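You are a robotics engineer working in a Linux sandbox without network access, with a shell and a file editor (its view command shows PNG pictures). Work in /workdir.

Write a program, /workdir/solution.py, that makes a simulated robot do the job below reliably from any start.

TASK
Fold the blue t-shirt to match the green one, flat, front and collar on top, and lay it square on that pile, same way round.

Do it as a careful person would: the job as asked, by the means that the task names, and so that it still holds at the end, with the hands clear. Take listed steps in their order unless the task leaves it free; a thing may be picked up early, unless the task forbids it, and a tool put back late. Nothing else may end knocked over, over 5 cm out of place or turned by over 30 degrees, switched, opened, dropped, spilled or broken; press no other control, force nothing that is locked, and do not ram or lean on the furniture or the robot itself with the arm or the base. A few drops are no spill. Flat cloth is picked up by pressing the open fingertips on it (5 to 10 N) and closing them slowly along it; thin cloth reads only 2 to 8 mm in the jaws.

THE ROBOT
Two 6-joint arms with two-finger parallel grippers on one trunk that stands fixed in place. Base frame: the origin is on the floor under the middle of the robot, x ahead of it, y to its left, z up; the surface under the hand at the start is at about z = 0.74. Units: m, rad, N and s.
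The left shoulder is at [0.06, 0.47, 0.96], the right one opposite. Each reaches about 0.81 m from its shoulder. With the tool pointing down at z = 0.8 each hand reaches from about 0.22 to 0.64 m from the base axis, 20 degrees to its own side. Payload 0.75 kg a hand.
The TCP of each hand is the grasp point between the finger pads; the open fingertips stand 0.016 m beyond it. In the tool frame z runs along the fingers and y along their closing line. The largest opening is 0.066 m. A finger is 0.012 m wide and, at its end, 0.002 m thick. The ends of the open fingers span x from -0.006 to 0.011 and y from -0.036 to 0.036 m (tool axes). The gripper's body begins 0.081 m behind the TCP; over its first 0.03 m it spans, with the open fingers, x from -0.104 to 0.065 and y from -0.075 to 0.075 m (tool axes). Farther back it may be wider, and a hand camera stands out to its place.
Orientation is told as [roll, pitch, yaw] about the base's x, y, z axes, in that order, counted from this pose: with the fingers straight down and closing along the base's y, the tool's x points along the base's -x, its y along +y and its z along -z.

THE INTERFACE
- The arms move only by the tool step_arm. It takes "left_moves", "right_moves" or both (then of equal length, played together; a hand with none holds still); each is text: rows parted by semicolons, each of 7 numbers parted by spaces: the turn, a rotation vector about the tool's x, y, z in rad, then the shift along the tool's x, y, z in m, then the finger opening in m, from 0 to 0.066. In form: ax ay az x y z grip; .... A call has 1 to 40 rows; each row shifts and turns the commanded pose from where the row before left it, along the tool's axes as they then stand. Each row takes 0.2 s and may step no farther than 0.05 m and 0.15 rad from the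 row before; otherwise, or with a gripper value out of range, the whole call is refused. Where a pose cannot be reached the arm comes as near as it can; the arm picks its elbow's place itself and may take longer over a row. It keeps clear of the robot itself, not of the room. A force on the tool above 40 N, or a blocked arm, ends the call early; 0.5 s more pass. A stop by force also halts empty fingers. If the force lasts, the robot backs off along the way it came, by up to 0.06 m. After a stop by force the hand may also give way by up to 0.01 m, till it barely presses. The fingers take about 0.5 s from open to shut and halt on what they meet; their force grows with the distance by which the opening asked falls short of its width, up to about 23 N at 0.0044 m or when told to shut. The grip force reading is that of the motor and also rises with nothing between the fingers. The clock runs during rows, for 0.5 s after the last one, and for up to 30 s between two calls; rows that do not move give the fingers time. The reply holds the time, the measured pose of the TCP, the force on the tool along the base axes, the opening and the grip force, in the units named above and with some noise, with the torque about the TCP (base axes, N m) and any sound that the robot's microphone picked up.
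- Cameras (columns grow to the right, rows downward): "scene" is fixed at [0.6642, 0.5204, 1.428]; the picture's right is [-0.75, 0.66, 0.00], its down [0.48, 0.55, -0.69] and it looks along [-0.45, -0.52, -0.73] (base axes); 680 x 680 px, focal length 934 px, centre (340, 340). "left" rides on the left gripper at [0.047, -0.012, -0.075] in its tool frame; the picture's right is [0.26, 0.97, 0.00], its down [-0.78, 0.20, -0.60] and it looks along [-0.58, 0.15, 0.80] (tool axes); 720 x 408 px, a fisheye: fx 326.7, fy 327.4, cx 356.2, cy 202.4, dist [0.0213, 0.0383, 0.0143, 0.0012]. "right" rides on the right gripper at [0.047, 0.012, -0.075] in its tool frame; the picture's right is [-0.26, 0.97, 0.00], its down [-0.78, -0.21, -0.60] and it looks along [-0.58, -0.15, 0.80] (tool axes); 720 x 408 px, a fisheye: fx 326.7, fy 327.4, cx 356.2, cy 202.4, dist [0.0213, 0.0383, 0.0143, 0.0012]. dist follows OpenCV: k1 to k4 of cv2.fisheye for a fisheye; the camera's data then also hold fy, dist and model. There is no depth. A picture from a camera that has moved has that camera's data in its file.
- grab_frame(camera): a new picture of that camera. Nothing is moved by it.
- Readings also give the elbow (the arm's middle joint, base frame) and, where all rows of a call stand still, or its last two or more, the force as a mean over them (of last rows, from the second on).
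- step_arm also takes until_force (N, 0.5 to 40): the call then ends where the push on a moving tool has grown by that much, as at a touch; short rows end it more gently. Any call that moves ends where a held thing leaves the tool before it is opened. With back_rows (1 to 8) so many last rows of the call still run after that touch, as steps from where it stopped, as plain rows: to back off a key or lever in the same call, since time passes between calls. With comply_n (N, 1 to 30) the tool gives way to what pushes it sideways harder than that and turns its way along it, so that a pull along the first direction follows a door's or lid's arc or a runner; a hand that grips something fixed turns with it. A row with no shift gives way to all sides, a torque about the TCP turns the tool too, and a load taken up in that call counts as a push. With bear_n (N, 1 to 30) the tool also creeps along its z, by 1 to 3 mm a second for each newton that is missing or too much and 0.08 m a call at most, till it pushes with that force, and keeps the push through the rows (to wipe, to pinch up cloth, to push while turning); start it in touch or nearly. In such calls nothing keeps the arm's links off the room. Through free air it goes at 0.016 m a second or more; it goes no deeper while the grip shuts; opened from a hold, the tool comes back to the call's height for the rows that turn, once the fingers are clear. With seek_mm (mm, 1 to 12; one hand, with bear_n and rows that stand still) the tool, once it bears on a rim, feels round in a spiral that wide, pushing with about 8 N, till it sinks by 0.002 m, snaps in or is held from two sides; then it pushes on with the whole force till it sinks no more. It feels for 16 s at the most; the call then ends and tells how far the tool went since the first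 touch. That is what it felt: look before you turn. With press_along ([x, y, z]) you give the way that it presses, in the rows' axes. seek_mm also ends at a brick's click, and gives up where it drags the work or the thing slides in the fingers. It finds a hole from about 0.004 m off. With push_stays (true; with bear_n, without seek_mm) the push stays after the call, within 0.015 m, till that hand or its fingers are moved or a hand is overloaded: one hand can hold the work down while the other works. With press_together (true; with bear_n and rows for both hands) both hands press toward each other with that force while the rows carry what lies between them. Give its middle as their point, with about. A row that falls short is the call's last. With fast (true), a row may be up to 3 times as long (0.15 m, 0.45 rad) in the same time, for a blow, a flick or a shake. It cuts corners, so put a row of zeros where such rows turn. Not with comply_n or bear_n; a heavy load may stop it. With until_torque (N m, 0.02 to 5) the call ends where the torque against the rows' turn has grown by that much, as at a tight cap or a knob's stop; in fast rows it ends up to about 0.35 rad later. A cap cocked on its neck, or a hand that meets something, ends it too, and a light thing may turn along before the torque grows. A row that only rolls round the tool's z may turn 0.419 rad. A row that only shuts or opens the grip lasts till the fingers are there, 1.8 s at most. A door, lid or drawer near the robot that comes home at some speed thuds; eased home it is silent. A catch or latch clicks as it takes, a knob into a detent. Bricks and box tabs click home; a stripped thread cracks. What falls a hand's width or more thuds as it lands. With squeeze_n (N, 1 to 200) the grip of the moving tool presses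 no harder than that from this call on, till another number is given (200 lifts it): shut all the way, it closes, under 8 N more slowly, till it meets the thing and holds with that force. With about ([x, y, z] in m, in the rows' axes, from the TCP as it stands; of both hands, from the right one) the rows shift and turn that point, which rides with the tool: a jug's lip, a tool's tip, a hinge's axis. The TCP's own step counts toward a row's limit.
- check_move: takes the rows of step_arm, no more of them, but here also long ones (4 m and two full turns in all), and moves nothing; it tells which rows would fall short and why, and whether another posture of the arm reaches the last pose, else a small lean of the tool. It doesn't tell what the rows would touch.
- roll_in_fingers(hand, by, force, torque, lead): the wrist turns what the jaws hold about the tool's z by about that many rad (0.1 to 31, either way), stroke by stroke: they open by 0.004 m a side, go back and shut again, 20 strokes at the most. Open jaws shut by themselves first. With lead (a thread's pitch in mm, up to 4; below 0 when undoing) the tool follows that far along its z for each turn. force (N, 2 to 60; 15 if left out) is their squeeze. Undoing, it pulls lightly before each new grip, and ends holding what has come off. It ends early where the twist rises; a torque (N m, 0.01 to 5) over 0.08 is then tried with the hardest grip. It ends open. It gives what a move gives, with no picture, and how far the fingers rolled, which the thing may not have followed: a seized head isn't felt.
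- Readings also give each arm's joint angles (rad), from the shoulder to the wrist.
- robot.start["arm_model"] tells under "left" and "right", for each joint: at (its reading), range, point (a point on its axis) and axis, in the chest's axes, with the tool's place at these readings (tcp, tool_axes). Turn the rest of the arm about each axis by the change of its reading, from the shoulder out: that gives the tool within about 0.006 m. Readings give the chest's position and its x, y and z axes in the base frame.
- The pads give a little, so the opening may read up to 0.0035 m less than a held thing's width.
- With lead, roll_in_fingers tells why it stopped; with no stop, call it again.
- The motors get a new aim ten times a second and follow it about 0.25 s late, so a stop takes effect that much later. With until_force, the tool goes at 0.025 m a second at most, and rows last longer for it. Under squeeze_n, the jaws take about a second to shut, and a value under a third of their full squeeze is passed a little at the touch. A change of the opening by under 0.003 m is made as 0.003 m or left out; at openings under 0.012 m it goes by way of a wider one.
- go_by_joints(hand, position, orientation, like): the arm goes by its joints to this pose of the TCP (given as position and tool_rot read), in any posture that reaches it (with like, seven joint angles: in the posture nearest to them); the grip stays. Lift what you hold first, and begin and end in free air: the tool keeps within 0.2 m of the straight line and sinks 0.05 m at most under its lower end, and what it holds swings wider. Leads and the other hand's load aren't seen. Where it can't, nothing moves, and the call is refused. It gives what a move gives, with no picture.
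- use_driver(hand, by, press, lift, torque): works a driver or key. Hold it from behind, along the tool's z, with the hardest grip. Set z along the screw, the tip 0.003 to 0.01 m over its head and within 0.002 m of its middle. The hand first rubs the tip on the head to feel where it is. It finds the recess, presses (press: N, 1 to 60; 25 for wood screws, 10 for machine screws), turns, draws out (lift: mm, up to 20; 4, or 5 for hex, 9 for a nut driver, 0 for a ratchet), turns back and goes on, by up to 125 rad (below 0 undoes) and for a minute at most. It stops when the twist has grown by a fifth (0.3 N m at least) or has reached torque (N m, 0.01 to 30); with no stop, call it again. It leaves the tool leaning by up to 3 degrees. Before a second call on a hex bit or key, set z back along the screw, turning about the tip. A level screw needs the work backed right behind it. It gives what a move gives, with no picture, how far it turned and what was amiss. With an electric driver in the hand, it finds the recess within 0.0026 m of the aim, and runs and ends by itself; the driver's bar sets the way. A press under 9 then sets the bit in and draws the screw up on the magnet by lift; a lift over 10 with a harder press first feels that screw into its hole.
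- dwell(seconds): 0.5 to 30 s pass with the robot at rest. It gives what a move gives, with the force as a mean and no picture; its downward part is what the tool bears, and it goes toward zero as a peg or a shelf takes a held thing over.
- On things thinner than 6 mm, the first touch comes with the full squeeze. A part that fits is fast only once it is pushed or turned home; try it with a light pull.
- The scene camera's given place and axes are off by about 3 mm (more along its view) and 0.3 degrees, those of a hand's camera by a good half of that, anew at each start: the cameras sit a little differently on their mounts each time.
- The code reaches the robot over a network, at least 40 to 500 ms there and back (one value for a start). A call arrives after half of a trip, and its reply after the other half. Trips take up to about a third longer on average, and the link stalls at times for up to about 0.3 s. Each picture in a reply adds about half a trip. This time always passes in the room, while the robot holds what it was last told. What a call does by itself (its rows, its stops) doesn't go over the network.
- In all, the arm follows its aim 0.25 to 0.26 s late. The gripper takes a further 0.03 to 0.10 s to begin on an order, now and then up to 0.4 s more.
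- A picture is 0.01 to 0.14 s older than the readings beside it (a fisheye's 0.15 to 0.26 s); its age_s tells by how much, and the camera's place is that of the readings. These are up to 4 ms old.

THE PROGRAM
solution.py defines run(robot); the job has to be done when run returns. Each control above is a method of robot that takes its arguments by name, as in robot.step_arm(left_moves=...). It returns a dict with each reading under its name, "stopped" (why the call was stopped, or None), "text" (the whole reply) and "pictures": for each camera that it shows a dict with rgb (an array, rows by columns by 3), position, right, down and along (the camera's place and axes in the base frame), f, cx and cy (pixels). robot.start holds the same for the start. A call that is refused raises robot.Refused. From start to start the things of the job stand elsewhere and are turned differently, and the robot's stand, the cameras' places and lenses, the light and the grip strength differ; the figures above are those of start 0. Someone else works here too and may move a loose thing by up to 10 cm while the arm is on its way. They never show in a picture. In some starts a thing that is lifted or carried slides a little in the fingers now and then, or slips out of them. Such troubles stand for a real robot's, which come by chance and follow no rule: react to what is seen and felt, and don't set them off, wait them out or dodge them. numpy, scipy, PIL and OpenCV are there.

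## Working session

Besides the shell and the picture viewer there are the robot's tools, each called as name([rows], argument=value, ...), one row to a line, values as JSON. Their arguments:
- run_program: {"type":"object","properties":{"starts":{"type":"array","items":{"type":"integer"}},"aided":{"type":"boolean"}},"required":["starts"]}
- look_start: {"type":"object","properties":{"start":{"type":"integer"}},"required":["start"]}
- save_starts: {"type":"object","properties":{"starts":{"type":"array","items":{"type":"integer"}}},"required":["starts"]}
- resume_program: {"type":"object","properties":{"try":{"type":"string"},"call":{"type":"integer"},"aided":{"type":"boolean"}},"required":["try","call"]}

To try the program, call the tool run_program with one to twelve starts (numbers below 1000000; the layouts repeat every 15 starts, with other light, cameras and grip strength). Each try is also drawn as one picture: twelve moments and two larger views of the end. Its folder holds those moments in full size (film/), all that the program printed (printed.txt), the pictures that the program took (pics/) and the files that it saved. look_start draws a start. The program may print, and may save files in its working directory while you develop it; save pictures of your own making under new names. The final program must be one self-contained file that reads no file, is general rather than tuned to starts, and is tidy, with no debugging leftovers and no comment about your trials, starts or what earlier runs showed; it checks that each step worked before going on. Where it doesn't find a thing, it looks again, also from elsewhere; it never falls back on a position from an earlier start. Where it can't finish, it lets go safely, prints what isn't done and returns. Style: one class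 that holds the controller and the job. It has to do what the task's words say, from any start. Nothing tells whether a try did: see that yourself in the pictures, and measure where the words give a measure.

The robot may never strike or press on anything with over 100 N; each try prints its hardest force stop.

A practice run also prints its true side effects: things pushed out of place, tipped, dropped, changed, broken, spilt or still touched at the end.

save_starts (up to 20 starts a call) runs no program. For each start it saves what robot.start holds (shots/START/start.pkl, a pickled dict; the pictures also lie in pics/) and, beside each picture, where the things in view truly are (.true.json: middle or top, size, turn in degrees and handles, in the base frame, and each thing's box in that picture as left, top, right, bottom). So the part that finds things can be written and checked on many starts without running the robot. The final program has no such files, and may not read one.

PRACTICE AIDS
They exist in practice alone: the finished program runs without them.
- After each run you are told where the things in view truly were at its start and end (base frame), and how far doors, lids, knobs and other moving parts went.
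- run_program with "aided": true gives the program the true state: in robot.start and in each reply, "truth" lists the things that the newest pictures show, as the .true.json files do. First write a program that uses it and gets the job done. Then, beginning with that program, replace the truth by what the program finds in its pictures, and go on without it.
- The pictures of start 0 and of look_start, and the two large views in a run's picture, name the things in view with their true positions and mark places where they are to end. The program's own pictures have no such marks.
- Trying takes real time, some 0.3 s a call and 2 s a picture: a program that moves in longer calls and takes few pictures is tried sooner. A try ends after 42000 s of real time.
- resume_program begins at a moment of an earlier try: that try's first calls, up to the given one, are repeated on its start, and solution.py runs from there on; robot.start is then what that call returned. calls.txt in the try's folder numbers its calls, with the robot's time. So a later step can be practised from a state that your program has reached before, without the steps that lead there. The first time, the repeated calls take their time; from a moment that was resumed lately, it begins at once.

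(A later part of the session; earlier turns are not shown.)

```bash
cd /workdir; sed -n 700,990p dev/main.py
```

```text
            self.move(({hand: np.r_[p[:2], TABLE + 0.03, p[3:]] for hand, p in drag[-1].items()}, 0.03))
            self.let_go()
        return self.find_blue(TABLE + 0.005, folded, unfolded)

    def fold_sides(self, shirt, width):
        """Fold both sides in to a width. The second crease makes up for half of the first one's error."""
        first = -1 if shirt[1] > 0 else 1
        for side, y, angle, crease in ((first, 0.005, 6, FIRST_CREASE), (-first, 0.025, 0, SECOND_CREASE)):
            crease = width / 2 + np.array(crease)
            if side != first:
                crease += np.clip(width / 2 + np.array(CREASE_WANTED) - shirt[CREASE[first]][1:], -0.012, 0.012) / 2
            for attempt in range(5):
                grasps = self.side_grasps(side, shirt)
                if grasps is None:
                    shirt = self.find_blue(TABLE + 0.005, self.bring_in_reach(side, shirt))
                elif self.pinch(shirt, {hand: grasp for hand, (grasp, _) in grasps.items()}, TABLE + 0.003, 0.011,
                                seen_again=attempt > 1):
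                    goal = np.array([SIDES_AT_X, side * max(y, side * shirt[1] + 0.022), side * rad(angle)])
                    shirt = self.fold_side(side, shirt, grasps, goal, *crease)
                else:
                    shirt = self.find_blue(TABLE + 0.005, shirt)
                if not np.isnan(shirt[CREASE[side]]).any():
                    break
            else:
                raise RuntimeError("a side of the shirt could not be folded in")
        return shirt

    # Folding the hem up and turning the packet

    def pinch_end(self, shape, how):
        """Pinch a folded shape at the end away from the collar. Gives the shape and the places held in its box."""
        for attempt in range(3):
            angle, grasps = box(shape)[0][2], {}
            ahead = int(np.sign(np.cos(angle)))
            for (hand, s), corner in zip(SIDE.items(), fold_end(shape)[::ahead]):
                out = -heading(angle - s * rad(how.splay))
                xy = corner + turned((how.bite, -s * ahead * how.inset), angle) + (how.bite / 2 + 0.007) * out
                p = facing(hand, xy, TABLE, bearing(ahead * heading(angle)), how.tilt, 0.0, how.splay, how.bite + 0.014)
                grasps[hand] = p, corner, out
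            if self.pinch(shape, grasps, TABLE + how.rim, 0.003, how.over, 0.04, how.thickness, attempt > 0):
                return shape, {hand: local(box(shape)[0], p[:2]) for hand, (p, _, _) in grasps.items()}
            shape = self.find_blue(TABLE + how.rim - 0.002, shape)
        raise RuntimeError("the end of the folded shirt could not be pinched")

    def fold_hem(self, strip, length):
        """Lift the hem, which draws the collar nearer, and lay it down so that the packet gets this length."""
        end = 2 * (LENGTH - np.clip(length, 0.221, 0.25)) - 0.222
        way = [(0.0, 0.04, 0), (-0.015, 0.10, 0), (-0.045, 0.175, 0), (end - 0.252, 0.168, 0), (end - 0.18, 0.168, 0.3),
               (end - 0.099, 0.129, 0.6), (end - 0.036, 0.076, 0.9), (end, 0.04, 1)]
        for _ in range(3):
            strip, _ = self.pinch_end(strip, HEM_PINCH)
            angle = box(strip)[0][2]
            keys = [({hand: facing(hand, self.aim[hand][:2] + turned((u, 0.003 * s), angle), TABLE + z, angle,
                                   HEM_PINCH.tilt, splay=HEM_PINCH.splay * (1 - part))
                      for hand, s in SIDE.items()}, 0.025 if u < 0 else 0.035) for u, z, part in way]
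            if self.move(*keys[:3], rest=1) and self.move(*keys[3:]):
                self.set_grip(SIDE, 0.03)
                self.move(({hand: pose(self.aim[hand][:2] + turned((0.02, 0.02 * s), angle), self.aim[hand][2] + 0.04)
                            for hand, s in SIDE.items()}, 0.02))
            else:
                self.put_back(keys[:2])
            cuts = [(FOLDED[0], strip[CREASE[side]][1:].mean(), strip[CREASE[side]][2]) for side in (1, -1)]
            packet = np.r_[strip[:2] - 0.12 * heading(angle), strip[2], np.ravel(cuts)]
            strip = self.find_blue(TABLE + 0.01, packet, strip)
            if box(strip)[1][0] < 0.6 * LENGTH:
                return strip
        raise RuntimeError("the hem could not be folded up")

    def turn_packet(self, packet, goal):
        """Turn the packet clockwise on the table, in strokes, until it lies at a goal frame."""
        for _ in range(5):
            frame = box(packet)[0]
            shift, turn = goal[:2] - frame[:2], wrap(goal[2] - frame[2] + rad(120)) - rad(120)
            if abs(turn) < rad(13) and np.abs(shift).max() < 0.022:
                return packet
            strokes = np.ceil(abs(turn) / rad(110))
            shift, turn = shift / strokes, turn / strokes
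            if strokes > 1:
                shift[0] = max(shift[0], 0.41 - frame[0])
            line = rad(85) - 1.08 * turn / 2
            poses = {hand: pose(frame[:2] + 0.066 * s * heading(line), TABLE, line - np.pi / 2, leaning(-21 * s, line))
                     for hand, s in SIDE.items()}
            self.slide(poses, frame[:2], shift, 1.08 * turn, 0.002)
            packet = self.find_blue(TABLE + 0.01, carried(packet, frame, frame + np.r_[shift, turn]), packet, give=0.0)
        raise RuntimeError("the folded shirt could not be turned round")

    # Moving the pile

    @staticmethod
    def overreach(frames, size):
        """By how much a pile lies beyond where both hands can lay a shirt on it."""
        far = np.linalg.norm(place(frames, (size[0] / 2 + 0.025, 0.065)) - SHOULDER["left"][:2], axis=-1)
        return np.maximum(far - 0.725, (0.365 - frames[..., 0]) / 3)

    @staticmethod
    def pushed(frames, pushes, part=1.0):
        """Where the pile lies after a part of a push, which is [face, length, turn, slant] along an arc."""
        face, length, turn, slant = np.moveaxis(pushes, -1, 0)
        course = frames[..., 2] + face + slant + part * turn / 2
        shift = (part * length * np.sinc(part * turn / (2 * np.pi)))[..., None] * heading(course)
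        return frames + np.concatenate([shift, (part * turn + 0 * course)[..., None]], -1)

    @staticmethod
    def pusher(frames, size, pushes, gap, tilt):
        """The right hand's pose for a push: so far off the face's middle that the pile turns as wanted."""
        face, length, turn, slant = np.moveaxis(pushes, -1, 0)
        depth = np.abs(heading(face)) @ size / 2
        yaw = wrap(frames[..., 2] + face)[..., None]
        offset = -(0.0064 * turn / length + depth * np.sin(slant)) / np.cos(slant)
        xy = frames[..., :2] + turned(np.stack([-depth - gap, offset], -1), yaw[..., 0])
        return np.concatenate([xy, TABLE + 0.008 + 0 * yaw, yaw, leaning(tilt, yaw[..., 0]), OPEN + 0 * yaw], -1)

    def effort(self, frames, size, pushes):
        """A cost for pushes that grows with their length and bend, and steeply where the hand cannot follow."""
        cost = 0.02 + pushes[..., 1:] ** [1, 2, 2] @ [0.05, 0.01, 0.1]
        for at, gap in ((frames, 0.04), (self.pushed(frames, pushes), 0.0)):
            poses = [self.pusher(at, size, pushes, gap, tilt) for tilt in (0, 35)]
            cramped = 0.275 + 0.06 * np.maximum(np.cos(poses[0][..., 3]), 0) - poses[0][..., 0]
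            cost = cost + 3 * np.maximum(np.maximum(np.minimum(*(strain("right", p) for p in poses)), cramped), 0)
        return cost

    def plan_push(self, frame, size, cost):
        """The first of the one or two pushes that leave the pile where it costs least, and that frame."""
        face, length, bend, slant = qmc.Halton(4, scramble=False).random(12000).T[[2, 0, 1, 3]]
        face, length = np.floor(3 * face - 1) * np.pi / 2, 0.015 + 0.3 * length
        turn = (2 * bend - 1) * np.minimum(length * np.where(face == 0, 4.0, 6.5), 0.9)
        pushes = np.stack([face, length, turn, rad(13 * slant - 5)], -1)
        ends, efforts, few = self.pushed(frame, pushes), self.effort(frame, size, pushes), pushes[:400]
        later = self.pushed(ends[:400, None], few)
        costs = np.r_[efforts + cost(ends),
                      (efforts[:400, None] + self.effort(ends[:400, None], size, few) + cost(later)).ravel()]
        best = costs.argmin()
        return np.vstack([pushes, few.repeat(400, 0)])[best], np.vstack([ends, *later])[best]

    def plan_fetch(self, frame, size, limit):
        """The push toward where both hands reach the pile, short of a limit in y, and its left edge there."""
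        def edge(frames):
            return np.maximum(*(place(frames, size / 2 * [u, 1])[..., 1] for u in (-1, 1)))

        def cost(ends):
            return (5 * np.maximum(self.overreach(ends, size) + 0.011, 0) + 5 * np.maximum(edge(ends) - limit, 0)
                    + 0.5 * np.maximum(ends[..., 0] - 0.44, 0) + 0.3 * edge(ends) + 0.15 * (ends[..., 2] - rad(9)) ** 2)

        push, end = self.plan_push(frame, size, cost)
        return push, edge(end)

    def push_pile(self, frame, size, push):
        """Push the pile with the right hand's open fingers. Gives the frame to expect."""
        def key(part, gap, rise, step):
            tilts = np.arange(-4, 41, 2)
            options = np.array([self.pusher(self.pushed(frame, push, part), size, push, gap, tilt) for tilt in tilts])
            options[:, 2] += rise
            costs = np.maximum(strain("right", options), 0) + 0.0005 * np.abs(tilts - (20 if push[0] else 0))
            return {"right": options[costs.argmin()]}, step

        if self.move(self.lifted(0.92), ({"left": self.parked("left")}, FREE),
                     key(0, 0.04, 0.15, FREE), key(0, 0.04, 0.04, 0.04), key(0, 0.04, -0.003, 0.02)):
            self.move(*[key(part, 0.005, 0.0, 0.02) for part in np.linspace(0, 1, int(push[1] / 0.018) + 2)])
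        self.move(key(1, 0.03, 0.004, 0.02), key(1, 0.04, 0.15, 0.04))
        return self.pushed(frame, push)

    def fetch_pile(self, pile, limit):
        """Push the pile until both hands reach it. Gives its shape."""
        for _ in range(4):
            frame, size = box(pile)
            if self.overreach(frame, size) < 0:
                break
            expected = self.push_pile(frame, size, self.plan_fetch(frame, size, limit)[0])
            pile = self.find_pile(carried(pile, frame, expected))
        return pile

    def return_pile(self, pile, home, top, colour):
        """Push the pile back to where it lay, following it by the shirt on top."""
        def distance(ends):
            return np.linalg.norm((ends - home) * [1, 1, 0.07], axis=-1)

        frame, size = box(pile)
        for _ in range(4):
            if distance(frame) < 0.028:
                break
            before, expected = box(top)[0], self.push_pile(frame, size, self.plan_push(frame, size, distance)[0])
            top = self.find_pile(carried(top, frame, expected), colour, give=0.0)
            frame = carried(frame, before, box(top)[0])
        if distance(frame) > 0.042:
            raise RuntimeError("the pile is not back in its place")

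    # Laying the packet on the pile

    @staticmethod
    def holding(frame, spots, u, z, pitch, hanging=0.0, wider=0.0):
        """The poses of both hands at the packet's fold, at these spots of a frame, moved along it by u.

        While the packet hangs, the hands tilt further toward each other, which keeps its sides from flaring.
        """
        return {hand: facing(hand, place(frame, spots[hand] + (u, s * wider)), z, wrap(frame[2]),
                             FOLD_PINCH.tilt + hanging * HANG_TILT, pitch, hanging * HANG_SPLAY)
                for hand, s in SIDE.items()}

    def lift_packet(self, packet, height):
        """Lift the packet by its fold till it hangs. Gives its shape and the spots held, once it is turned over."""
        for _ in range(3):
            packet, held = self.pinch_end(packet, FOLD_PINCH)
            angle, middle = box(packet)[0][2], sum(held.values()) / 2
            left, right = self.aim["left"][:2], self.aim["right"][:2]
            across = (np.linalg.norm(left - right) / 2 + 0.003) * unit(held["left"] - held["right"])
            spots = {hand: (middle + s * across) * [1, -1] for hand, s in SIDE.items()}
            over = np.r_[(left + right) / 2 + turned(middle, angle), angle + np.pi]
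            way = (0.0, 0.79, 0.2, 0.0), (-0.01, 0.87, 0.5, 0.3), (-0.027, 0.94, 0.8, 0.7), (-0.04, height, 1.0, 1.0)
            keys = [(self.holding(over, spots, u, z, HANG_PITCH * part, hanging), 0.03) for u, z, part, hanging in way]
            if self.move(*keys) and all(map(self.holds, SIDE)):
                return packet, spots
            self.put_back([(self.holding(over, spots, 0.0, TABLE + 0.025, 0.0), 0.02)] + keys)
            packet = self.find_blue(TABLE + 0.01, packet)
        raise RuntimeError("the folded shirt keeps slipping out of the fingers")

    def lay_on_pile(self, packet, pile):
        """Carry the hanging packet to the pile's far edge and lay it down from there, front up. Gives its shape."""
        frame, size = box(pile)
        aim = np.r_[place(frame, LAY_OFFSET[:2]), frame[2] + LAY_OFFSET[2]]
        length = box(packet)[1][0]
        hang, far = length - 0.012, (size[0] + length) / 2 + 0.016
        packet, spots = self.lift_packet(packet, PILE_TOP + hang + 0.03)
        carry, lower = (self.holding(aim, spots, far, PILE_TOP + hang + 0.03, HANG_PITCH, 1.0), 0.025), []
        for part, hanging in ((0.04, 1), (0.2, 1), (0.4, 0.9), (0.6, 0.65), (0.78, 0.35), (0.92, 0.1), (1.0, 0)):
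            height = (1 - part + np.sqrt(1 - part ** 2) * (1 - 0.3 * part ** 2)) / 2
            z = PILE_TOP + 0.022 + hang * height - 0.035 * (1 - part)
            lower.append((self.holding(aim, spots, far * (1 - part), z, HANG_PITCH - 13 * part, hanging), 0.022))
        if not (self.move(carry, rest=2) and self.move(*lower[:3])):
            self.move(({hand: pose(z=PILE_TOP + 0.06) for hand in SIDE}, 0.03))
            self.let_go()
            raise RuntimeError("the folded shirt slipped out of the fingers on its way")
        if not self.move(*lower[3:]):
            self.move((self.holding(aim, spots, 0.0, PILE_TOP + 0.035, HANG_PITCH - 13), 0.015))
        self.set_grip(SIDE, 0.05)
        self.move((self.holding(aim, spots, -0.025, PILE_TOP + 0.05, HANG_PITCH - 13, wider=0.012), 0.015),
                  (self.holding(aim, spots, -0.025, 0.92, 0.0, wider=0.04), 0.04))
        return self.find_pile(carried(packet, box(packet)[0], frame), BLUE)

    @staticmethod
    def lies_square(top, pile):
        """Whether a shape has the pile's size and turn and lies on its edges."""
        (frame, size), (upper, upper_size) = box(pile), box(top)
        larger = np.abs(upper_size - size)
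        edges = np.abs(local(frame, upper[:2])) + larger / 2
        return max(*larger, *edges) < TOLERANCE and abs(wrap(upper[2] - frame[2])) < rad(10)

    # The job

    def stack(self, packet, pile):
        """Fetch the pile, lay the packet on it and, whatever comes of that, push the pile back."""
        home = box(pile)[0]
        self.to_do.append("put the pile back")
        pile = self.fetch_pile(pile, outline(packet)[:, 1].min() - 0.025)
        top, colour = pile, GREEN
        try:
            if self.overreach(*box(pile)) > 0.01:
                raise RuntimeError("the pile could not be pushed within reach of both hands")
            top, colour = self.lay_on_pile(packet, pile), BLUE
            if not self.lies_square(top, pile):
                raise RuntimeError("the shirt lies on the pile, but not true to its edges")
            self.to_do.pop(0)
        finally:
            self.return_pile(pile, home, top, colour)
            self.to_do.pop()

    def do_job(self):
        shirt, pile = self.find_shirt_and_pile()
        frame, size = box(pile)
        strip = self.fold_sides(shirt, size[1])
        self.to_do.pop(0)
        packet = self.fold_hem(strip, size[0])
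        self.to_do.pop(0)
        beside = max(0.09, self.plan_fetch(frame, size, 0.02)[1] + 0.14)
        packet = self.turn_packet(packet, np.array([0.375, beside, np.pi]))
        self.stack(packet, self.find_pile(pile))

    def run(self):
        try:
            self.do_job()
        except (RuntimeError, self.robot.Refused) as trouble:
            print(f"Not done: {', '.join(self.to_do)} ({trouble}).")
            self.let_go()
        self.move(self.lifted(0.95), ({hand: self.parked(hand) for hand in SIDE}, FREE))


def run(robot):
    ShirtFolder(robot).run()
```

```bash
cd /workdir/dev; for f in wrap.py mk.sh hs.py hang.py un.py score.py lg.py; do echo "#### $f"; cat $f; done
```

```text
#### wrap.py


# ---- development wrapper ----
import pickle as _pk, time as _tm, traceback as _tb
_LOG=open('log.txt','w'); _PICS=[]; _TAG=['start']; _T={}; _t0=_tm.time(); _F=[None]
np.set_printoptions(suppress=True,precision=3,linewidth=250)
def print(*a): _LOG.write(' '.join(str(x) for x in a)+'\n'); _LOG.flush()
def _deg(a): return np.round(np.degrees(a),1)
def _save():
    if _F[0] is not None and not _FAKE: _pk.dump(_PICS,open('log.pkl','wb'))
class _Spy:
    def __init__(s,r): s.r=r; s.start=r.start; s.Refused=r.Refused; s.n=0; s.last=r.start; s.note(r.start)
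    def note(s,r):
        for o in r.get('truth') or []: _T[o['name'].split()[-2]]=o
    def step_arm(s,**k):
        s.n+=1; s.last=r=s.r.step_arm(**k)
        extra=[x for x in r['text'].split('\n') if 'stopped' in x or 'out of reach' in x]
        if extra: print('SHORT',_TAG[0],s.n,extra)
        return r
    def grab_frame(s,camera,debug=''):
        s.n+=1; r=s.r.grab_frame(camera=camera); s.note(r); p=r['pictures'][camera]; f=_F[0]
        if not _FAKE:
            _PICS.append(dict(tag=_TAG[0]+debug,cam=camera,n=s.n,pic={k:v for k,v in p.items() if k!='rgb'},read={'truth':r.get('truth')},last={k:v for k,v in s.last.items() if k not in('pictures','arm_model','truth')},
                sent=dict(f.sent),err=dict(f.joint_errors),jpg=cv2.imencode('.jpg',p['rgb'],[cv2.IMWRITE_JPEG_QUALITY,85 if debug else 95,cv2.IMWRITE_JPEG_SAMPLING_FACTOR,cv2.IMWRITE_JPEG_SAMPLING_FACTOR_444])[1].tobytes()))
        return r
def _state(f,tag,hands=SIDE):
    for h in hands:
        p=f.true_pose(h); print(f"  {tag:10s} c={f.robot.n} t={f.reply['time_s']} w={_tm.time()-_t0:.0f} {h[0]} tip={p[:3].round(3).tolist()} rot={_deg(p[3:6]).round().astype(int).tolist()} err={np.round((p-f.aim[h])[:3]*1000).astype(int).tolist()} F={f.reply[h+'_ft_force']} o={f.reply[h+'_opening']}")
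def _truth():
    b=_T.get('blue')
    if b: print('  truth',_TAG[0],b['own_corners'],'neck',b['neck'],'top',b['top_z'],'c',b['corners'])
def _shape(s):
    o=f'fr={s[:2].round(3).tolist()} {_deg(s[2])} cuts={np.round(s[3:]*1000).tolist()}'
    if not np.isnan(s).any(): fr,sz=box(s); o+=f' box={fr[:2].round(3).tolist()} {_deg(wrap(fr[2]))} {sz.round(3).tolist()}'
    return o
class _Dev(ShirtFolder):
    def tag(s,t): _TAG[0]=t
    def survey(s,*a): s.tag('cal'); return super().survey(*a)
    def calibrate(s,*a):
        r=super().calibrate(*a)
        if r is None: print('CAL failed'); return r
        print('CAL',{h:_deg(e).tolist() for h,e in s.joint_errors.items()},_shape(r),'t',s.reply['time_s']); _truth(); return r
    def measure(s,views,colour,z,guess,sweep,*a):
        r,share=super().measure(views,colour,z,guess,sweep,*a)
        if _PICS and _PICS[-1].get('fit',{}).get('share',-1)>=share: print('  other',round(share,2)); return r,share
        if _FAKE and share<0.6: return r,share
        if _PICS: _PICS[-1]['fit']=dict(n=len(views),colour=colour,z=z,guess=guess,sweep=sweep,shape=r,share=share)
        print('FIT',_TAG[0],'blue' if colour==BLUE else 'green',len(views),round(share,2),_shape(r),f't={s.reply["time_s"]} w={_tm.time()-_t0:.0f} c={s.robot.n}')
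        if colour==BLUE: _truth()
        if z>0.76: print('  pile',{k:(_T[k]['centre'][:2],_T[k]['yaw']+90) for k in('green','red') if k in _T})
        _save(); return r,share
    def corner_shift(s,hand,shape,corner,z):
        r=super().corner_shift(hand,shape,corner,z); print('  shift',_TAG[0],hand,None if r is None else np.round(r*1000))
        if _PICS: _PICS[-1]['corner']=dict(shape=shape,corner=corner,z=z,shift=r)
        return r
    def snap(s,t,cams=('scene','left','right')):
        for c in (cams if not V.get('stop') else cams[:1] if t in('held','down') else ()): s.robot.grab_frame(c,t)
        _truth()
    def set_grip(s,hands,opening):
        _state(s,_TAG[0]+('press' if opening==0 else 'down'),hands); s.snap('press' if opening==0 else 'down',tuple(hands) if opening==0 else ('scene','left','right')); super().set_grip(hands,opening)
        if opening==0: _state(s,_TAG[0]+'shut',hands); s.snap('shut',tuple(hands))
    def move(s,*k,**kw):
        r=super().move(*k,**kw)
        if all(s.aim[h][6]==0 and s.holds(h) for h in SIDE) and not _FAKE: _state(s,_TAG[0]+'held'); s.snap('held')
        return r
    def side_grasps(s,side,*a):
        if _TAG[0]!='pre' or not s.bringing: s.tag('L' if side>0 else 'R')
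        return super().side_grasps(side,*a)
    bringing=False
    def fold_side(s,side,*a): print('CREASE',side,np.round(a[3:],3)); print('GRASP',{h:(g[0][0][:2].round(3).tolist(),_deg(g[0][0][3:6]).tolist(),g[1].round(3).tolist()) for h,g in a[1].items()},'goal',a[2]); return super().fold_side(side,*a)
    def fold_sides(s,*a):
        if V.get('stop')=='look': raise RuntimeError('stop')
        return super().fold_sides(*a)
    def bring_in_reach(s,*a): s.tag('pre'); s.bringing=True; r=super().bring_in_reach(*a); s.bringing=False; print('BRING',(r-a[1])[:2]); return r
    def fold_hem(s,*a):
        s.tag('H')
        if V.get('stop')=='sides':
            s.corner_shift=lambda *b,f=s.corner_shift: f(*b) is None or (b[0]=='right' and s.halt()) or np.zeros(2)
        return super().fold_hem(*a)
    def halt(s): raise RuntimeError('stop')
    def turn_packet(s,*a): s.tag('W'); print('TURN goal',a[1]); return super().turn_packet(*a)
    def push_pile(s,frame,size,push): s.tag('P'); r=super().push_pile(frame,size,push); print('PUSH',frame[:2],_deg(frame[2]),'goal',r[:2],_deg(r[2]),'expect',r[:2],_deg(r[2])); print('  push',_deg(push[0]),push[1].round(3),_deg(push[2:])); return r
    def lay_on_pile(s,*a): s.tag('T'); return super().lay_on_pile(*a)
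_VARS=VARIANTS; V={}
def run(robot):
    global _FAKE; _FAKE=type(robot).__name__=='Fake2'
    V.update(_VARS.get('all',{})); V.update(_VARS.get(robot.start['left_position'][1],{})); V.update(_VARS.get(round(float(sum(robot.start['pictures']['scene']['position'])),3),{})); print(V); globals().update({k:v for k,v in V.items() if k.isupper()})
    f=_F[0]=_Dev(_Spy(robot))
    if _FAKE: robot.attach(f)
    try: f.run(); f.tag('end'); f.snap('',('scene',)); print('END',f.reply['time_s'],_T)
    except Exception: print(_tb.format_exc())
    finally: _save()
#### mk.sh
#!/bin/bash
cd /workdir/dev; (cat main.py; echo; cat keys.py variants.py wrap.py) > ../solution.py
#### hs.py
import sys
from show import *
from lg import runs
ims=[]
for r in runs(sys.argv[1]):
    L=[e for e in load(r) if e['tag'] in('Theld',) and e['cam']=='scene']
    for e in L[-4:-2]:
        im=bright(e['pic']['rgb']); b=things(e).get('blue')
        if b:
            for p,c in [(b['neck'],(255,0,0))]: cv2.circle(im,tuple(project(e['pic'],np.array(p)).astype(int).tolist()),5,c,-1)
        ims.append(label(cv2.resize(im,None,fx=0.4,fy=0.4,interpolation=cv2.INTER_AREA),f"{name(r)} {np.round(e['pic']['position'],2)}"))
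tile(ims,6)
#### hang.py
import re,ast,sys,numpy as np
from lg import runs
for n in sys.argv[1:]:
  for r in runs(n):
    L=open(f'/workdir/runs/{r}/log.txt').read().split('\n'); prev=''; o=[]; tips={}
    for l in L:
        m=re.match(r'  (T\w+) .* ([lr]) tip=(\[.*?\]) .* o=(\S+)',l)
        if m: prev=m[1]; tips[m[2]]=np.array(ast.literal_eval(m[3]))
        m=re.match(r'  truth T (\[\[.*?\]\]) neck (\[.*?\]) top (\S+) c (.*)',l)
        if m and len(tips)==2 and prev in('Tpress','Theld'):
            own,neck=np.array(ast.literal_eval(m[1])),np.array(ast.literal_eval(m[2])); a,b=tips['l'],tips['r']; e=(a-b)/np.linalg.norm(a-b); f=np.cross(e,[0,0,1])
            d=lambda p:'(%d,%d,%d)'%tuple(np.array([(p-neck)@f,(p-neck)@e,p[2]-neck[2]])*1000)
            o.append(f'{prev[1:]} {d(own[0])}{d(own[1])}'+(f' sl{d(own[2])}{d(own[3])}' if len(o)in(0,2) else ''))
    print(r[9:],' | '.join(o[:4]))
#### un.py
import sys,glob,json,numpy as np,cv2
from geo import *
from sheet import bright,tile
import main as M
from scipy.spatial.transform import Rotation as Rot
MOUNT={'left':(np.array([0.047,-0.012,-0.075]),np.array([[0.26,0.97,0],[-0.78,0.20,-0.60],[-0.58,0.15,0.80]]).T),'right':(np.array([0.047,0.012,-0.075]),np.array([[-0.26,0.97,0],[-0.78,-0.21,-0.60],[-0.58,-0.15,0.80]]).T)}
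def pics(run):
    out=[]
    for j in sorted(glob.glob(f'/workdir/runs/{run}/pics/*.json')):
        b=j.split('/')[-1][:-5]
        if b.startswith('000') or b.endswith('true'): continue
        out.append((b.split('_')[1],j))
    return out
def pic(j):
    p=json.load(open(j)); p['rgb']=cv2.imread(j[:-4]+'png')[:,:,::-1].copy(); return p
class Replay(M.ShirtFolder):
    def __init__(s,run):
        s.list=pics(run); s.robot=s; s.rays={}; s.fingers={}; s.joint_errors={h:np.zeros(6) for h in M.SIDE}; s.reply={}; s.sent={h:M.pose(yaw=0.0,grip=M.OPEN) for h in M.SIDE}
        v=[s.view(i) for i in range(9)]; s.shirt=s.calibrate(v,s.search(v,M.BLUE,M.TABLE,np.r_[0,0,0,M.LIES_OPEN,M.LIES_OPEN],60))
    def grab_frame(s,camera): return {'pictures':{camera:s.p}}
    def view(s,i,close=False):
        c,j=s.list[i]; s.p=p=pic(j)
        if c in MOUNT:
            R=Rot.from_matrix(camR(p)@MOUNT[c][1].T).as_matrix(); s.reply.update({c+'_position':np.array(p['position'])-R@MOUNT[c][0],c+'_tool_rot':Rot.from_matrix(R@M.POINTING_DOWN).as_euler('xyz'),c+'_opening':M.OPEN})
        v=s.look(c,close); v['pic']=p; v['R'],v['C']=v['axes'],v['place']
        if c in MOUNT:
            tw=s.joint_errors[c]@v['twists']; T=Rot.from_rotvec(tw[:3]).as_matrix(); v['R'],v['C']=T@v['axes'],v['tip']+tw[3:]+T@(v['place']-v['tip'])
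        return v
def inframe(v,fr,z,half=0.16,res=0.001,what='rgb'):
    U,W=np.meshgrid(np.arange(half,-half,-res),np.arange(half,-half,-res),indexing='ij'); P=M.place(fr,np.stack([U,W],-1))
    uv=project(v['pic'],np.dstack([P,np.full_like(U,z)]),v['R'],v['C']).astype(np.float32)
    return cv2.remap(bright(v['pic']['rgb']) if what=='rgb' else v['labels'],uv[...,0],uv[...,1],cv2.INTER_LINEAR if what=='rgb' else cv2.INTER_NEAREST)
if __name__=='__main__':
    n=sys.argv[1]; ims=[]
    for l in open(f'ends/{n}.txt'):
        a=l.split(); k=a[0]; a=np.array(a[1:],float); f=Replay(f'{n}_start{k}'); fr=np.r_[a[4:6],np.radians(a[6]+90)]
        vs=[f.view(-2),f.view(-1)]; g=np.r_[0,0,0,M.FOLDED,M.FOLDED]; sh,share=f.measure(vs,M.BLUE,0.790,M.carried(g,M.box(g)[0],fr),20)
        # collar alone fixes the picture against the true neck
        pts=f.edge_points(vs[1:],M.BLUE,0.783); nk=M.place(sh,(0.436,0)); pts=pts[np.linalg.norm(pts-nk,axis=1)<0.065]
        x=M.robust_fit(lambda x:M.distances(M.outline(sh),pts-0.02*x),2); off=nk+0.02*x-a[2:4]; fr2=M.shifted(fr,off)
        im=inframe(vs[1],fr2,0.792); m=inframe(vs[1],fr2,0.792,what='l'); blue=(m==M.BLUE).astype(np.uint8); blue=cv2.morphologyEx(blue,cv2.MORPH_OPEN,np.ones((3,3)))
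        c=max(cv2.findContours(blue,cv2.RETR_EXTERNAL,cv2.CHAIN_APPROX_NONE)[0],key=cv2.contourArea); hull=cv2.fillPoly(blue*0,[c],1); uv=160-c[:,0,::-1]
        e=[uv[:,0].max()-114.5,-uv[:,0].min()-114.5,uv[:,1].max()-94.5,-uv[:,1].min()-94.5]; (cx,cy),(w,h),ang=cv2.minAreaRect(c); ang=(ang+45)%90-45
        rows=np.where(hull.any(1))[0]; rr=rows[25:-12]; Lp=np.array([160-np.where(hull[r])[0].min() for r in rr]); Rp=np.array([np.where(hull[r])[0].max()-160 for r in rr])
        tilt=np.polyfit(rr,(Lp-Rp)/2,1)[0]*(rr-rr.mean()); stick=max((Lp-tilt).max()-np.median(Lp-tilt),(Rp+tilt).max()-np.median(Rp+tilt))
        nv=M.local(fr,a[2:4])*1000; mid=M.local(fr,a[:2])*1000
        print(f'{k} size {e[0]+e[1]+229:.0f}x{e[2]+e[3]+189:.0f} (body {np.median(Lp+Rp):.0f}) edges far {e[0]:+.0f} near {e[1]:+.0f} L {e[2]:+.0f} R {e[3]:+.0f} | turn {-ang:+.1f} fill {hull.sum()/w/h:.2f} out {stick:.0f} | neck u {nv[0]:.0f} v {nv[1]:+.0f} off-middle {nv[1]-(e[2]-e[3])/2:+.0f} | mid {mid.round()} cam {np.round(off*1000)}')
        cv2.rectangle(im,(160-94,160-114),(160+94,160+114),(0,200,0),1); cv2.putText(im,k,(5,15),0,0.5,(255,0,0),1); cv2.circle(im,(int(160-nv[1]),int(160-nv[0])),2,(255,0,0),-1); ims.append(cv2.resize(im,None,fx=1.2,fy=1.2,interpolation=cv2.INTER_CUBIC))
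    tile(ims,4)
#### score.py
import re,ast,sys,numpy as np
from lg import runs
import main as M
P=[(.499,-.256,7),(.572,-.359,-22),(.411,-.404,8),(.457,-.265,-22),(.378,-.325,-9),(.44,-.46,31),(.468,-.355,14),(.467,-.42,-12),(.40,-.335,2),(.441,-.314,3),(.421,-.257,1),(.454,-.301,-19),(.514,-.313,-2),(.394,-.259,6),(.456,-.423,-15)]
def end(r):
    t=open(f'/workdir/runs/{r}/log.txt').read(); m=re.search(r'^END (\S+) (.*)',t,re.M)
    return t,(ast.literal_eval(m[2]) if m else None),(m[1] if m else '')
def line(r):
    t,T,tm=end(r); k=int(r.split('start')[1]); notes=re.findall(r'^(Not done.*|Traceback|SHORT \S+)',t,re.M)
    if not T or 'blue' not in T or 'green' not in T: return f'{k:3d} '+str(notes)
    b,g=T['blue'],T['green']; fr=np.r_[g['centre'][:2],np.radians(g['yaw']+90)]; loc=lambda p:M.local(fr,np.array(p)[...,:2])*1000
    c=loc(b['corners']); far=c[np.argsort(c[:,0])[2:]]; near=c[np.argsort(c[:,0])[:2]]; far=far[np.argsort(-far[:,1])]; near=near[np.argsort(-near[:,1])]; n=loc(b['neck']); own=loc(b['own_corners'])
    L,R=max(far[0,1],near[0,1]),min(far[1,1],near[1,1]); un=near[:,0].min(); uf=max(n[0]+14,far[:,0].max(),own[:,0].max())
    ang=np.degrees(M.bearing(far.mean(0)-near.mean(0))); h=P[k%15]
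    return (f'{k:3d} len {uf-un:4.0f} wid sh {far[0,1]-far[1,1]:4.0f} fold {near[0,1]-near[1,1]:4.0f} | edges far {uf-114.5:+4.0f} near {-un-114.5:+4.0f} L {L-94.5:+4.0f} R {-R-94.5:+4.0f} | neck v {n[1]-(L+R)/2:+3.0f} ang {ang:+4.1f} skew {near[0,0]-near[1,0]:+3.0f} hem u {own[0,0]-n[0]:+4.0f} {own[1,0]-n[0]:+4.0f} v {own[0,1]:+4.0f} {own[1,1]:+4.0f} top {(b["top_z"]-.782)*1000:3.0f} open {b["lies_open"]}'
      f' | pile {np.hypot(fr[0]-h[0],fr[1]-h[1])*1000:3.0f} {np.degrees(fr[2])-h[2]:+3.0f} t={tm} {notes or ""}')
if __name__=='__main__':
    for n in sys.argv[1:]:
        for r in runs(n): print(line(r))
#### lg.py
import re,ast,numpy as np,glob
np.set_printoptions(suppress=True,precision=3,linewidth=200)
def truth(run):
    T={}
    for l in open(f'/workdir/runs/{run}/log.txt'):
        m=re.match(r'  truth (\S+) (\[\[.*?\]\]) neck (\[.*?\]) top (\S+) c (.*)',l)
        if m: T[m[1]]=dict(own=np.array(ast.literal_eval(m[2])),neck=np.array(ast.literal_eval(m[3])),top=float(m[4]),c=np.array(ast.literal_eval(m[5])))
    return T
def hands(run):
    H={}
    for l in open(f'/workdir/runs/{run}/log.txt'):
        m=re.match(r'(\S+) +.*? ([lr]) tip=(\[.*?\]) .*err=(\[.*?\]) rerr.* o=(\S+)',l)
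        if m: H[m[1],m[2]]=dict(tip=np.array(ast.literal_eval(m[3])),o=float(m[5]),line=l)
    return H
def dirs(a): return np.array([np.cos(a),np.sin(a)]),np.array([-np.sin(a),np.cos(a)])
def uv(fr,p): U,V=dirs(fr[1]); d=np.asarray(p)[...,:2]-fr[0]; return np.stack([d@U,d@V],-1)
def runs(n): return sorted([r.split('/')[-1] for r in glob.glob(f'/workdir/runs/{n}_*')],key=lambda r:int(r.split('start')[1]))
```

```bash
cd /workdir/dev; cat hv.py; cat hv2.py; cat show.py; cat geo.py; ls -la ../runs/020_start15 ../runs/018_start3; grep -n "T\(press\|shut\|held\|down\)\|truth T\|FIT T" ../runs/020_start15/log.txt
```

```text
import sys
from show import *
ims=[]
for k in sys.argv[2:]:
    L=[e for e in load(f'{sys.argv[1]}_start{k}') if e['tag'] in('Theld',) and e['cam']!='scene']
    for e in L:
        im=bright(e['pic']['rgb']); R,C=cam(e); b=things(e).get('blue')
        if b:
            for p,c in [(b['neck'],(255,0,0))]+[(q,(255,255,0)) for q in b['own_corners'][:2]]: cv2.circle(im,tuple(project(e['pic'],np.array(p),R,C).astype(int).tolist()),4,c,-1)
        ims.append(label(cv2.resize(im,None,fx=0.55,fy=0.55,interpolation=cv2.INTER_AREA),f"{k} {e['cam'][0]} {e['n']}"))
tile(ims,4)
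import sys; sys.path.insert(0,'/workdir')
from sheet import *
import solution as S
def corner(pic,c,z=0.743):
    # intersection of the two straight cloth edges near c
    g=np.arange(-0.06,0.06,0.001); X,Y=np.meshgrid(c[0]+g,c[1]+g,indexing='ij')
    uv=project(pic,np.stack([X,Y,np.full_like(X,z)],-1)).astype(np.float32)
    return cv2.remap(pic['rgb'],uv[...,0],uv[...,1],cv2.INTER_LINEAR)
for r in [27,8,18,11,12,3,21,0,4,9,10,13]:
    L=pickle.load(open(f'/workdir/runs/006_start{r}/log.pkl','rb')); D={(e['tag'],e['cam']):e for e in L}
    for t in 'RL':
        for h in ('left','right'):
            if (t+'hover',h) not in D: continue
            out=[]
            for k in ('hover','press'):
                e=D[t+k,h]; b=[o for o in e['read']['truth'] if 'blue' in o['name']]
                if not b: break
                b=b[0]; p=np.array(e['last'][h+'_position']); cs=np.array(b['own_corners'])[:,:2]; c=cs[np.argmin(np.linalg.norm(cs-p[:2],axis=1))]
                sg=np.sign(c[1]-b['centre'][1]); d=S.unit([-1,sg]) if c[0]<0.4 else S.unit([0.27,0.96*sg])
                out.append((S.extreme(e['pic'],c,d)-c,p,e['pic'].get('age_s')))
            if len(out)==2 and out[0][0].any() and out[1][0].any():
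                rd=S.unit(p[:2]-S.SH[h][:2]); dd=(out[1][0]-out[0][0])*1000
                print(r,t,h,'hem' if c[0]<0.4 else 'slv','hover',np.round(out[0][0]*1000),'press',np.round(out[1][0]*1000),'diff radial/side',round(dd@rd),round(dd@[-rd[1],rd[0]]),'z',out[0][1][2],out[1][1][2],out[0][2])
import sys,numpy as np,cv2
from sheet import *
import main as M
from scipy.spatial.transform import Rotation as Rot
def cam(e,err=None):
    p=e['pic']; C=np.array(p['position'],float); R=camR(p); h=e['cam']
    if h=='scene': return R,C
    f=M.ShirtFolder.__new__(M.ShirtFolder); f.reply=e['last']; read=f.read_pose(h,e['sent'][h]); tw=(err or e['err'])[h]@M.joint_twists(h,read); T=Rot.from_rotvec(tw[:3]).as_matrix()
    return T@R, read[:3]+tw[3:]+T@(C-read[:3])
def poly(im,e,P,z,col,R,C):
    Q=np.vstack([np.linspace(a,b,8) for a,b in zip(P,np.roll(P,-1,0))]); uv=project(e['pic'],np.c_[Q,np.full(len(Q),z)],R,C)
    cv2.polylines(im,[np.round(uv*4).astype(np.int32)],True,col,1,cv2.LINE_AA,2)
def label(im,t): cv2.putText(im,t,(5,15),0,0.5,(255,0,0),1); return im
def name(run): return run.split('start')[1]
def fits(run,tags=None,scale=1,colour=None):
    L=load(run); out=[]
    for i,e in enumerate(L):
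        if 'fit' in e and (not tags or e['tag'] in tags) and (colour is None or e['fit']['colour']==colour):
            f=e['fit']
            for v in L[i-min(f['n'],2)+1:i+1]:
                im=bright(v['pic']['rgb']); R,C=cam(v)
                if f['shape'] is not None: poly(im,v,M.outline(f['shape']),f['z'],(255,255,0),R,C)
                else: poly(im,v,M.outline(f['guess']),f['z'],(255,0,0),R,C)
                out.append(label(cv2.resize(im,None,fx=scale,fy=scale,interpolation=cv2.INTER_AREA),f"{name(run)} {v['tag']} {v['cam'][0]} {v['n']}"))
    return out
def top(e,c,z,half=0.17,res=0.001):
    R,C=cam(e); return bright(ortho(e['pic'],z,(c[0]-half,c[0]+half),(c[1]-half,c[1]+half),res,R,C))
def crop(e,c,z=0.78,half=110,scale=1.5):
    u,v=project(e['pic'],np.array([c[0],c[1],z])); im=cv2.copyMakeBorder(bright(e['pic']['rgb']),300,300,300,300,0); u=int(np.clip(u,-150,800))+300; v=int(np.clip(v,-150,800))+300
    return cv2.resize(im[v-half:v+half,u-half:u+half],None,fx=scale,fy=scale,interpolation=cv2.INTER_CUBIC)
def merged(run,i,half=(0.27,0.27),res=0.0016,c=None,draw=True):
    L=load(run); e=L[i]; f=e['fit']; sh=f['shape'] if f['shape'] is not None else f['guess']; P=M.outline(sh); c=(P.min(0)+P.max(0))/2 if c is None else np.array(c)
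    x=(c[0]-half[0],c[0]+half[0]); y=(c[1]-half[1],c[1]+half[1]); ims=[]
    for v in L[i-1:i+1]:
        R,C=cam(v); p=dict(v['pic']); p['rgb']=bright(p['rgb']); im=ortho(p,f['z'],x,y,res,R,C); ok=cv2.erode((im.max(-1)>95).astype(np.uint8),np.ones((5,5)))>0
        Y=np.arange(y[1],y[0],-res)[None,:]+0*ok; ims.append((im,ok*(1/(0.01+np.abs(Y-C[1])))))
    im=np.where((ims[0][1]>ims[1][1])[...,None],ims[0][0],ims[1][0]).copy()
    if draw:
        for q in P: cv2.circle(im,(int((y[1]-q[1])/res),int((x[1]-q[0])/res)),1,(255,255,0),-1)
    return label(im,f"{name(run)} {e['tag']} {e['n']}"+(' NONE' if f['shape'] is None else ''))
def fitidx(run,tags,colour=M.BLUE): return [i for i,e in enumerate(load(run)) if 'fit' in e and e['tag'] in tags and e['fit']['colour']==colour]
def single(run,i,k=0,half=(0.15,0.15),res=0.0011):
    L=load(run); e=L[i]; f=e['fit']; sh=f['shape'] if f['shape'] is not None else f['guess']; P=M.outline(sh); c=(P.min(0)+P.max(0))/2
    x=(c[0]-half[0],c[0]+half[0]); y=(c[1]-half[1],c[1]+half[1]); v=L[i-k]; R,C=cam(v); p=dict(v['pic']); p['rgb']=bright(p['rgb']); im=ortho(p,f['z'],x,y,res,R,C)
    for q in P: cv2.circle(im,(int((y[1]-q[1])/res),int((x[1]-q[0])/res)),1,(255,255,0),-1)
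    return label(im,f"{name(run)} {e['tag']} {v['cam'][0]} {e['n']}"+(' NONE' if f['shape'] is None else ''))
def corners(run,tags,scale=0.63,cams=('left','right')):
    out=[]
    for e in load(run):
        if 'corner' in e and e['tag'] in tags and e['cam'] in cams:
            k=e['corner']; im=bright(e['pic']['rgb']); R,C=cam(e); P=M.outline(k['shape']); poly(im,e,P,k['z'],(255,0,0),R,C)
            if k['shift'] is not None: poly(im,e,P+k['shift'],k['z'],(255,255,0),R,C)
            out.append(label(cv2.resize(im,None,fx=scale,fy=scale,interpolation=cv2.INTER_AREA),f"{name(run)} {e['tag']} {e['cam'][0]} {e['n']}"))
    return out
import numpy as np, cv2, pickle, json
from scipy.spatial.transform import Rotation as Rot
def camR(p): return np.array([p['right'],p['down'],p['along']],float).T
def project(p,P,R=None,C=None):
    R=camR(p) if R is None else R
    C=np.array(p['position']) if C is None else C
    q=(np.asarray(P,float)-C)@R
    if p.get('model')=='fisheye':
        r=np.hypot(q[...,0],q[...,1])+1e-12; th=np.arctan2(r,q[...,2]); k=p['dist']; t2=th*th
        d=th*(1+t2*(k[0]+t2*(k[1]+t2*(k[2]+t2*k[3]))))
        return np.stack([p['cx']+p['f']*d*q[...,0]/r,p['cy']+p['fy']*d*q[...,1]/r],-1)
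    z=np.where(q[...,2]>1e-3,q[...,2],1e-3)
    return np.stack([p['cx']+p['f']*q[...,0]/z,p['cy']+p['f']*q[...,1]/z],-1)
def rays(p,uv):
    uv=np.asarray(uv,float)
    x=(uv[...,0]-p['cx'])/p['f']; y=(uv[...,1]-p['cy'])/p.get('fy',p['f'])
    if p.get('model')=='fisheye':
        d=np.hypot(x,y)+1e-12; th=d.copy(); k=p['dist']
        for _ in range(8):
            t2=th*th
            th=th-(th*(1+t2*(k[0]+t2*(k[1]+t2*(k[2]+t2*k[3]))))-d)/(1+t2*(3*k[0]+t2*(5*k[1]+t2*(7*k[2]+t2*9*k[3]))))
        return np.stack([np.sin(th)*x/d,np.sin(th)*y/d,np.cos(th)],-1)
    v=np.stack([x,y,np.ones_like(x)],-1); return v/np.linalg.norm(v,axis=-1,keepdims=True)
def onplane(p,uv,z,R=None,C=None):
    R=camR(p) if R is None else R
    C=np.array(p['position']) if C is None else C
    d=rays(p,uv)@R.T
    return C+d*((z-C[2])/d[...,2])[...,None]
def ortho(p,z=0.742,x=(0.05,1.05),y=(-0.8,0.8),res=0.002,R=None,C=None):
    X,Y=np.meshgrid(np.arange(x[1],x[0],-res),np.arange(y[1],y[0],-res),indexing='ij')
    uv=project(p,np.stack([X,Y,np.full_like(X,z)],-1),R,C).astype(np.float32)
    return cv2.remap(p['rgb'],uv[...,0],uv[...,1],cv2.INTER_LINEAR)
def topx(P,x=(0.05,1.05),y=(-0.8,0.8),res=0.002):
    return (int(round((y[1]-P[1])/res)),int(round((x[1]-P[0])/res)))
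def load_start(i):
    s=pickle.load(open(f'/workdir/shots/{i}/start.pkl','rb')); T={}
    for c in ['scene','left','right']:
        for o in json.load(open(f'/workdir/shots/{i}/pics/000_{c}.true.json'))['things']: T[o['name']]=o
    return s,T
../runs/018_start3:
total 6760
drwxr-xr-x   4 agent agent    4096 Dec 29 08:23 .
drwxr-xr-x 168 agent agent    4096 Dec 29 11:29 ..
-rw-r--r--   1 agent agent    4207 Jan  1  1970 calls.txt
drwxr-xr-x   2 agent agent    4096 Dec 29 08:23 film
-rw-r--r--   1 agent agent  916345 Jan  1  1970 film.png
-rw-r--r--   1 agent agent 5888762 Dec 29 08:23 log.pkl
-rw-r--r--   1 agent agent   19027 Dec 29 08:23 log.txt
drwxr-xr-x   2 agent agent   12288 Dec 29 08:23 pics
-rw-r--r--   1 agent agent       0 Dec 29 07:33 printed.txt
-rw-r--r--   1 agent agent   53827 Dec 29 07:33 solution.py

../runs/020_start15:
total 7632
drwxr-xr-x   4 agent agent    4096 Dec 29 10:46 .
drwxr-xr-x 168 agent agent    4096 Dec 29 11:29 ..
-rw-r--r--   1 agent agent    3549 Jan  1  1970 calls.txt
drwxr-xr-x   2 agent agent    4096 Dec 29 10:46 film
-rw-r--r--   1 agent agent  894355 Jan  1  1970 film.png
-rw-r--r--   1 agent agent 6803509 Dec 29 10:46 log.pkl
-rw-r--r--   1 agent agent   17004 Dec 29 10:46 log.txt
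drwxr-xr-x   2 agent agent   12288 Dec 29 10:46 pics
-rw-r--r--   1 agent agent       0 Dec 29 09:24 printed.txt
-rw-r--r--   1 agent agent   55220 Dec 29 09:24 solution.py
87:  Tpress     c=129 t=158.6 w=3409 l tip=[0.479, 0.187, 0.752] rot=[-90, -1, -34] err=[5, -2, 15] F=[-3.8, 3.2, 12.8] o=0.0458
88:  Tpress     c=129 t=158.6 w=3409 r tip=[0.466, 0.067, 0.753] rot=[90, -1, 34] err=[0, 5, 16] F=[-7.4, -7.6, 8.1] o=0.0458
89:  truth T [[0.279, 0.171, 0.745], [0.268, 0.092, 0.745], [0.373, 0.167, 0.751], [0.367, 0.085, 0.748]] neck [0.278, 0.132, 0.742] top 0.773 c [[0.484, 0.206, 0.741], [0.279, 0.218, 0.759], [0.266, 0.044, 0.76], [0.472, 0.035, 0.759]]
90:  Tshut      c=132 t=160.2 w=3505 l tip=[0.48, 0.185, 0.752] rot=[-90, 0, -34] err=[6, -4, 15] F=[-3.4, 0.9, 11.3] o=0.005
91:  Tshut      c=132 t=160.2 w=3505 r tip=[0.467, 0.068, 0.754] rot=[90, -1, 35] err=[1, 7, 17] F=[-2.5, -1.4, 8.0] o=0.0058
92:  truth T [[0.296, 0.177, 0.746], [0.283, 0.095, 0.745], [0.387, 0.169, 0.751], [0.38, 0.087, 0.747]] neck [0.293, 0.136, 0.742] top 0.773 c [[0.479, 0.21, 0.74], [0.299, 0.221, 0.751], [0.282, 0.046, 0.762], [0.473, 0.037, 0.742]]
93:  Theld      c=135 t=163.4 w=3742 l tip=[0.428, 0.192, 1.01] rot=[-92, 30, -51] err=[4, -1, -8] F=[3.6, -3.8, -1.5] o=0.0043
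94:  Theld      c=135 t=163.4 w=3742 r tip=[0.435, 0.062, 1.001] rot=[91, 28, 49] err=[0, 3, -17] F=[4.6, 7.0, -0.4] o=0.0055
95:  truth T [[0.425, 0.187, 0.808], [0.436, 0.084, 0.803], [0.433, 0.162, 0.888], [0.451, 0.082, 0.888]] neck [0.441, 0.125, 0.799] top 1.02 c [[0.462, 0.043, 0.841], [0.461, 0.214, 0.84], [0.384, 0.204, 0.826], [0.391, 0.066, 0.83]]
96:  Theld      c=139 t=167.2 w=3939 l tip=[0.562, -0.018, 1.017] rot=[-74, 45, -39] err=[-1, 1, 0] F=[-4.1, 4.8, -1.1] o=0.0043
97:  Theld      c=139 t=167.2 w=3939 r tip=[0.611, -0.14, 1.018] rot=[109, 12, 60] err=[-4, 3, 0] F=[-9.0, 0.5, -2.4] o=0.0055
98:  truth T [[0.562, -0.03, 0.815], [0.62, -0.128, 0.821], [0.577, -0.057, 0.897], [0.627, -0.12, 0.904]] neck [0.609, -0.094, 0.813] top 1.034 c [[0.66, -0.151, 0.821], [0.583, -0.003, 0.844], [0.517, -0.036, 0.834], [0.614, -0.173, 1.018]]
99:  Theld      c=143 t=169.9 w=4069 l tip=[0.476, -0.047, 0.912] rot=[-72, 37, -34] err=[2, 1, -22] F=[5.5, -7.8, -2.1] o=0.0043
100:  Theld      c=143 t=169.9 w=4069 r tip=[0.525, -0.17, 0.919] rot=[107, 8, 56] err=[0, 3, -15] F=[5.4, 2.4, -2.7] o=0.0055
101:  truth T [[0.538, -0.018, 0.755], [0.591, -0.139, 0.743], [0.524, -0.063, 0.813], [0.572, -0.136, 0.814]] neck [0.594, -0.085, 0.742] top 0.935 c [[0.626, -0.16, 0.743], [0.556, 0.003, 0.751], [0.454, -0.043, 0.872], [0.522, -0.2, 0.917]]
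102:  Theld      c=147 t=173.2 w=4341 l tip=[0.346, -0.089, 0.806] rot=[-76, 24, -27] err=[7, 4, 2] F=[0.1, 0.6, 1.5] o=0.0043
103:  Theld      c=147 t=173.2 w=4341 r tip=[0.394, -0.212, 0.811] rot=[113, 2, 37] err=[3, 4, 7] F=[1.4, 2.4, 2.0] o=0.0055
104:  truth T [[0.505, -0.023, 0.791], [0.558, -0.147, 0.788], [0.45, -0.078, 0.797], [0.489, -0.16, 0.795]] neck [0.554, -0.093, 0.783] top 0.824 c [[0.579, -0.171, 0.792], [0.511, -0.005, 0.799], [0.332, -0.073, 0.808], [0.395, -0.239, 0.817]]
105:  Tdown      c=150 t=173.2 w=4379 l tip=[0.346, -0.089, 0.806] rot=[-76, 24, -27] err=[7, 4, 2] F=[0.1, 0.6, 1.5] o=0.0043
106:  Tdown      c=150 t=173.2 w=4379 r tip=[0.394, -0.212, 0.811] rot=[113, 2, 37] err=[3, 4, 7] F=[1.4, 2.4, 2.0] o=0.0055
107:  truth T [[0.505, -0.023, 0.791], [0.558, -0.147, 0.788], [0.45, -0.078, 0.797], [0.489, -0.16, 0.795]] neck [0.554, -0.093, 0.783] top 0.824 c [[0.579, -0.171, 0.792], [0.511, -0.005, 0.799], [0.332, -0.073, 0.808], [0.394, -0.239, 0.817]]
108:FIT T blue 2 1.0 fr=[0.142, -0.245] -339.6 cuts=[219.0, 92.0, 107.0, 227.0, 90.0, 94.0] box=[0.456, -0.124] 22.0 [0.227, 0.191] t=185.3 w=4670 c=160
109:  truth T [[0.505, -0.023, 0.789], [0.558, -0.147, 0.788], [0.451, -0.078, 0.797], [0.49, -0.16, 0.795]] neck [0.555, -0.095, 0.783] top 0.813 c [[0.58, -0.173, 0.79], [0.513, -0.006, 0.8], [0.321, -0.081, 0.797], [0.382, -0.243, 0.802]]
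```

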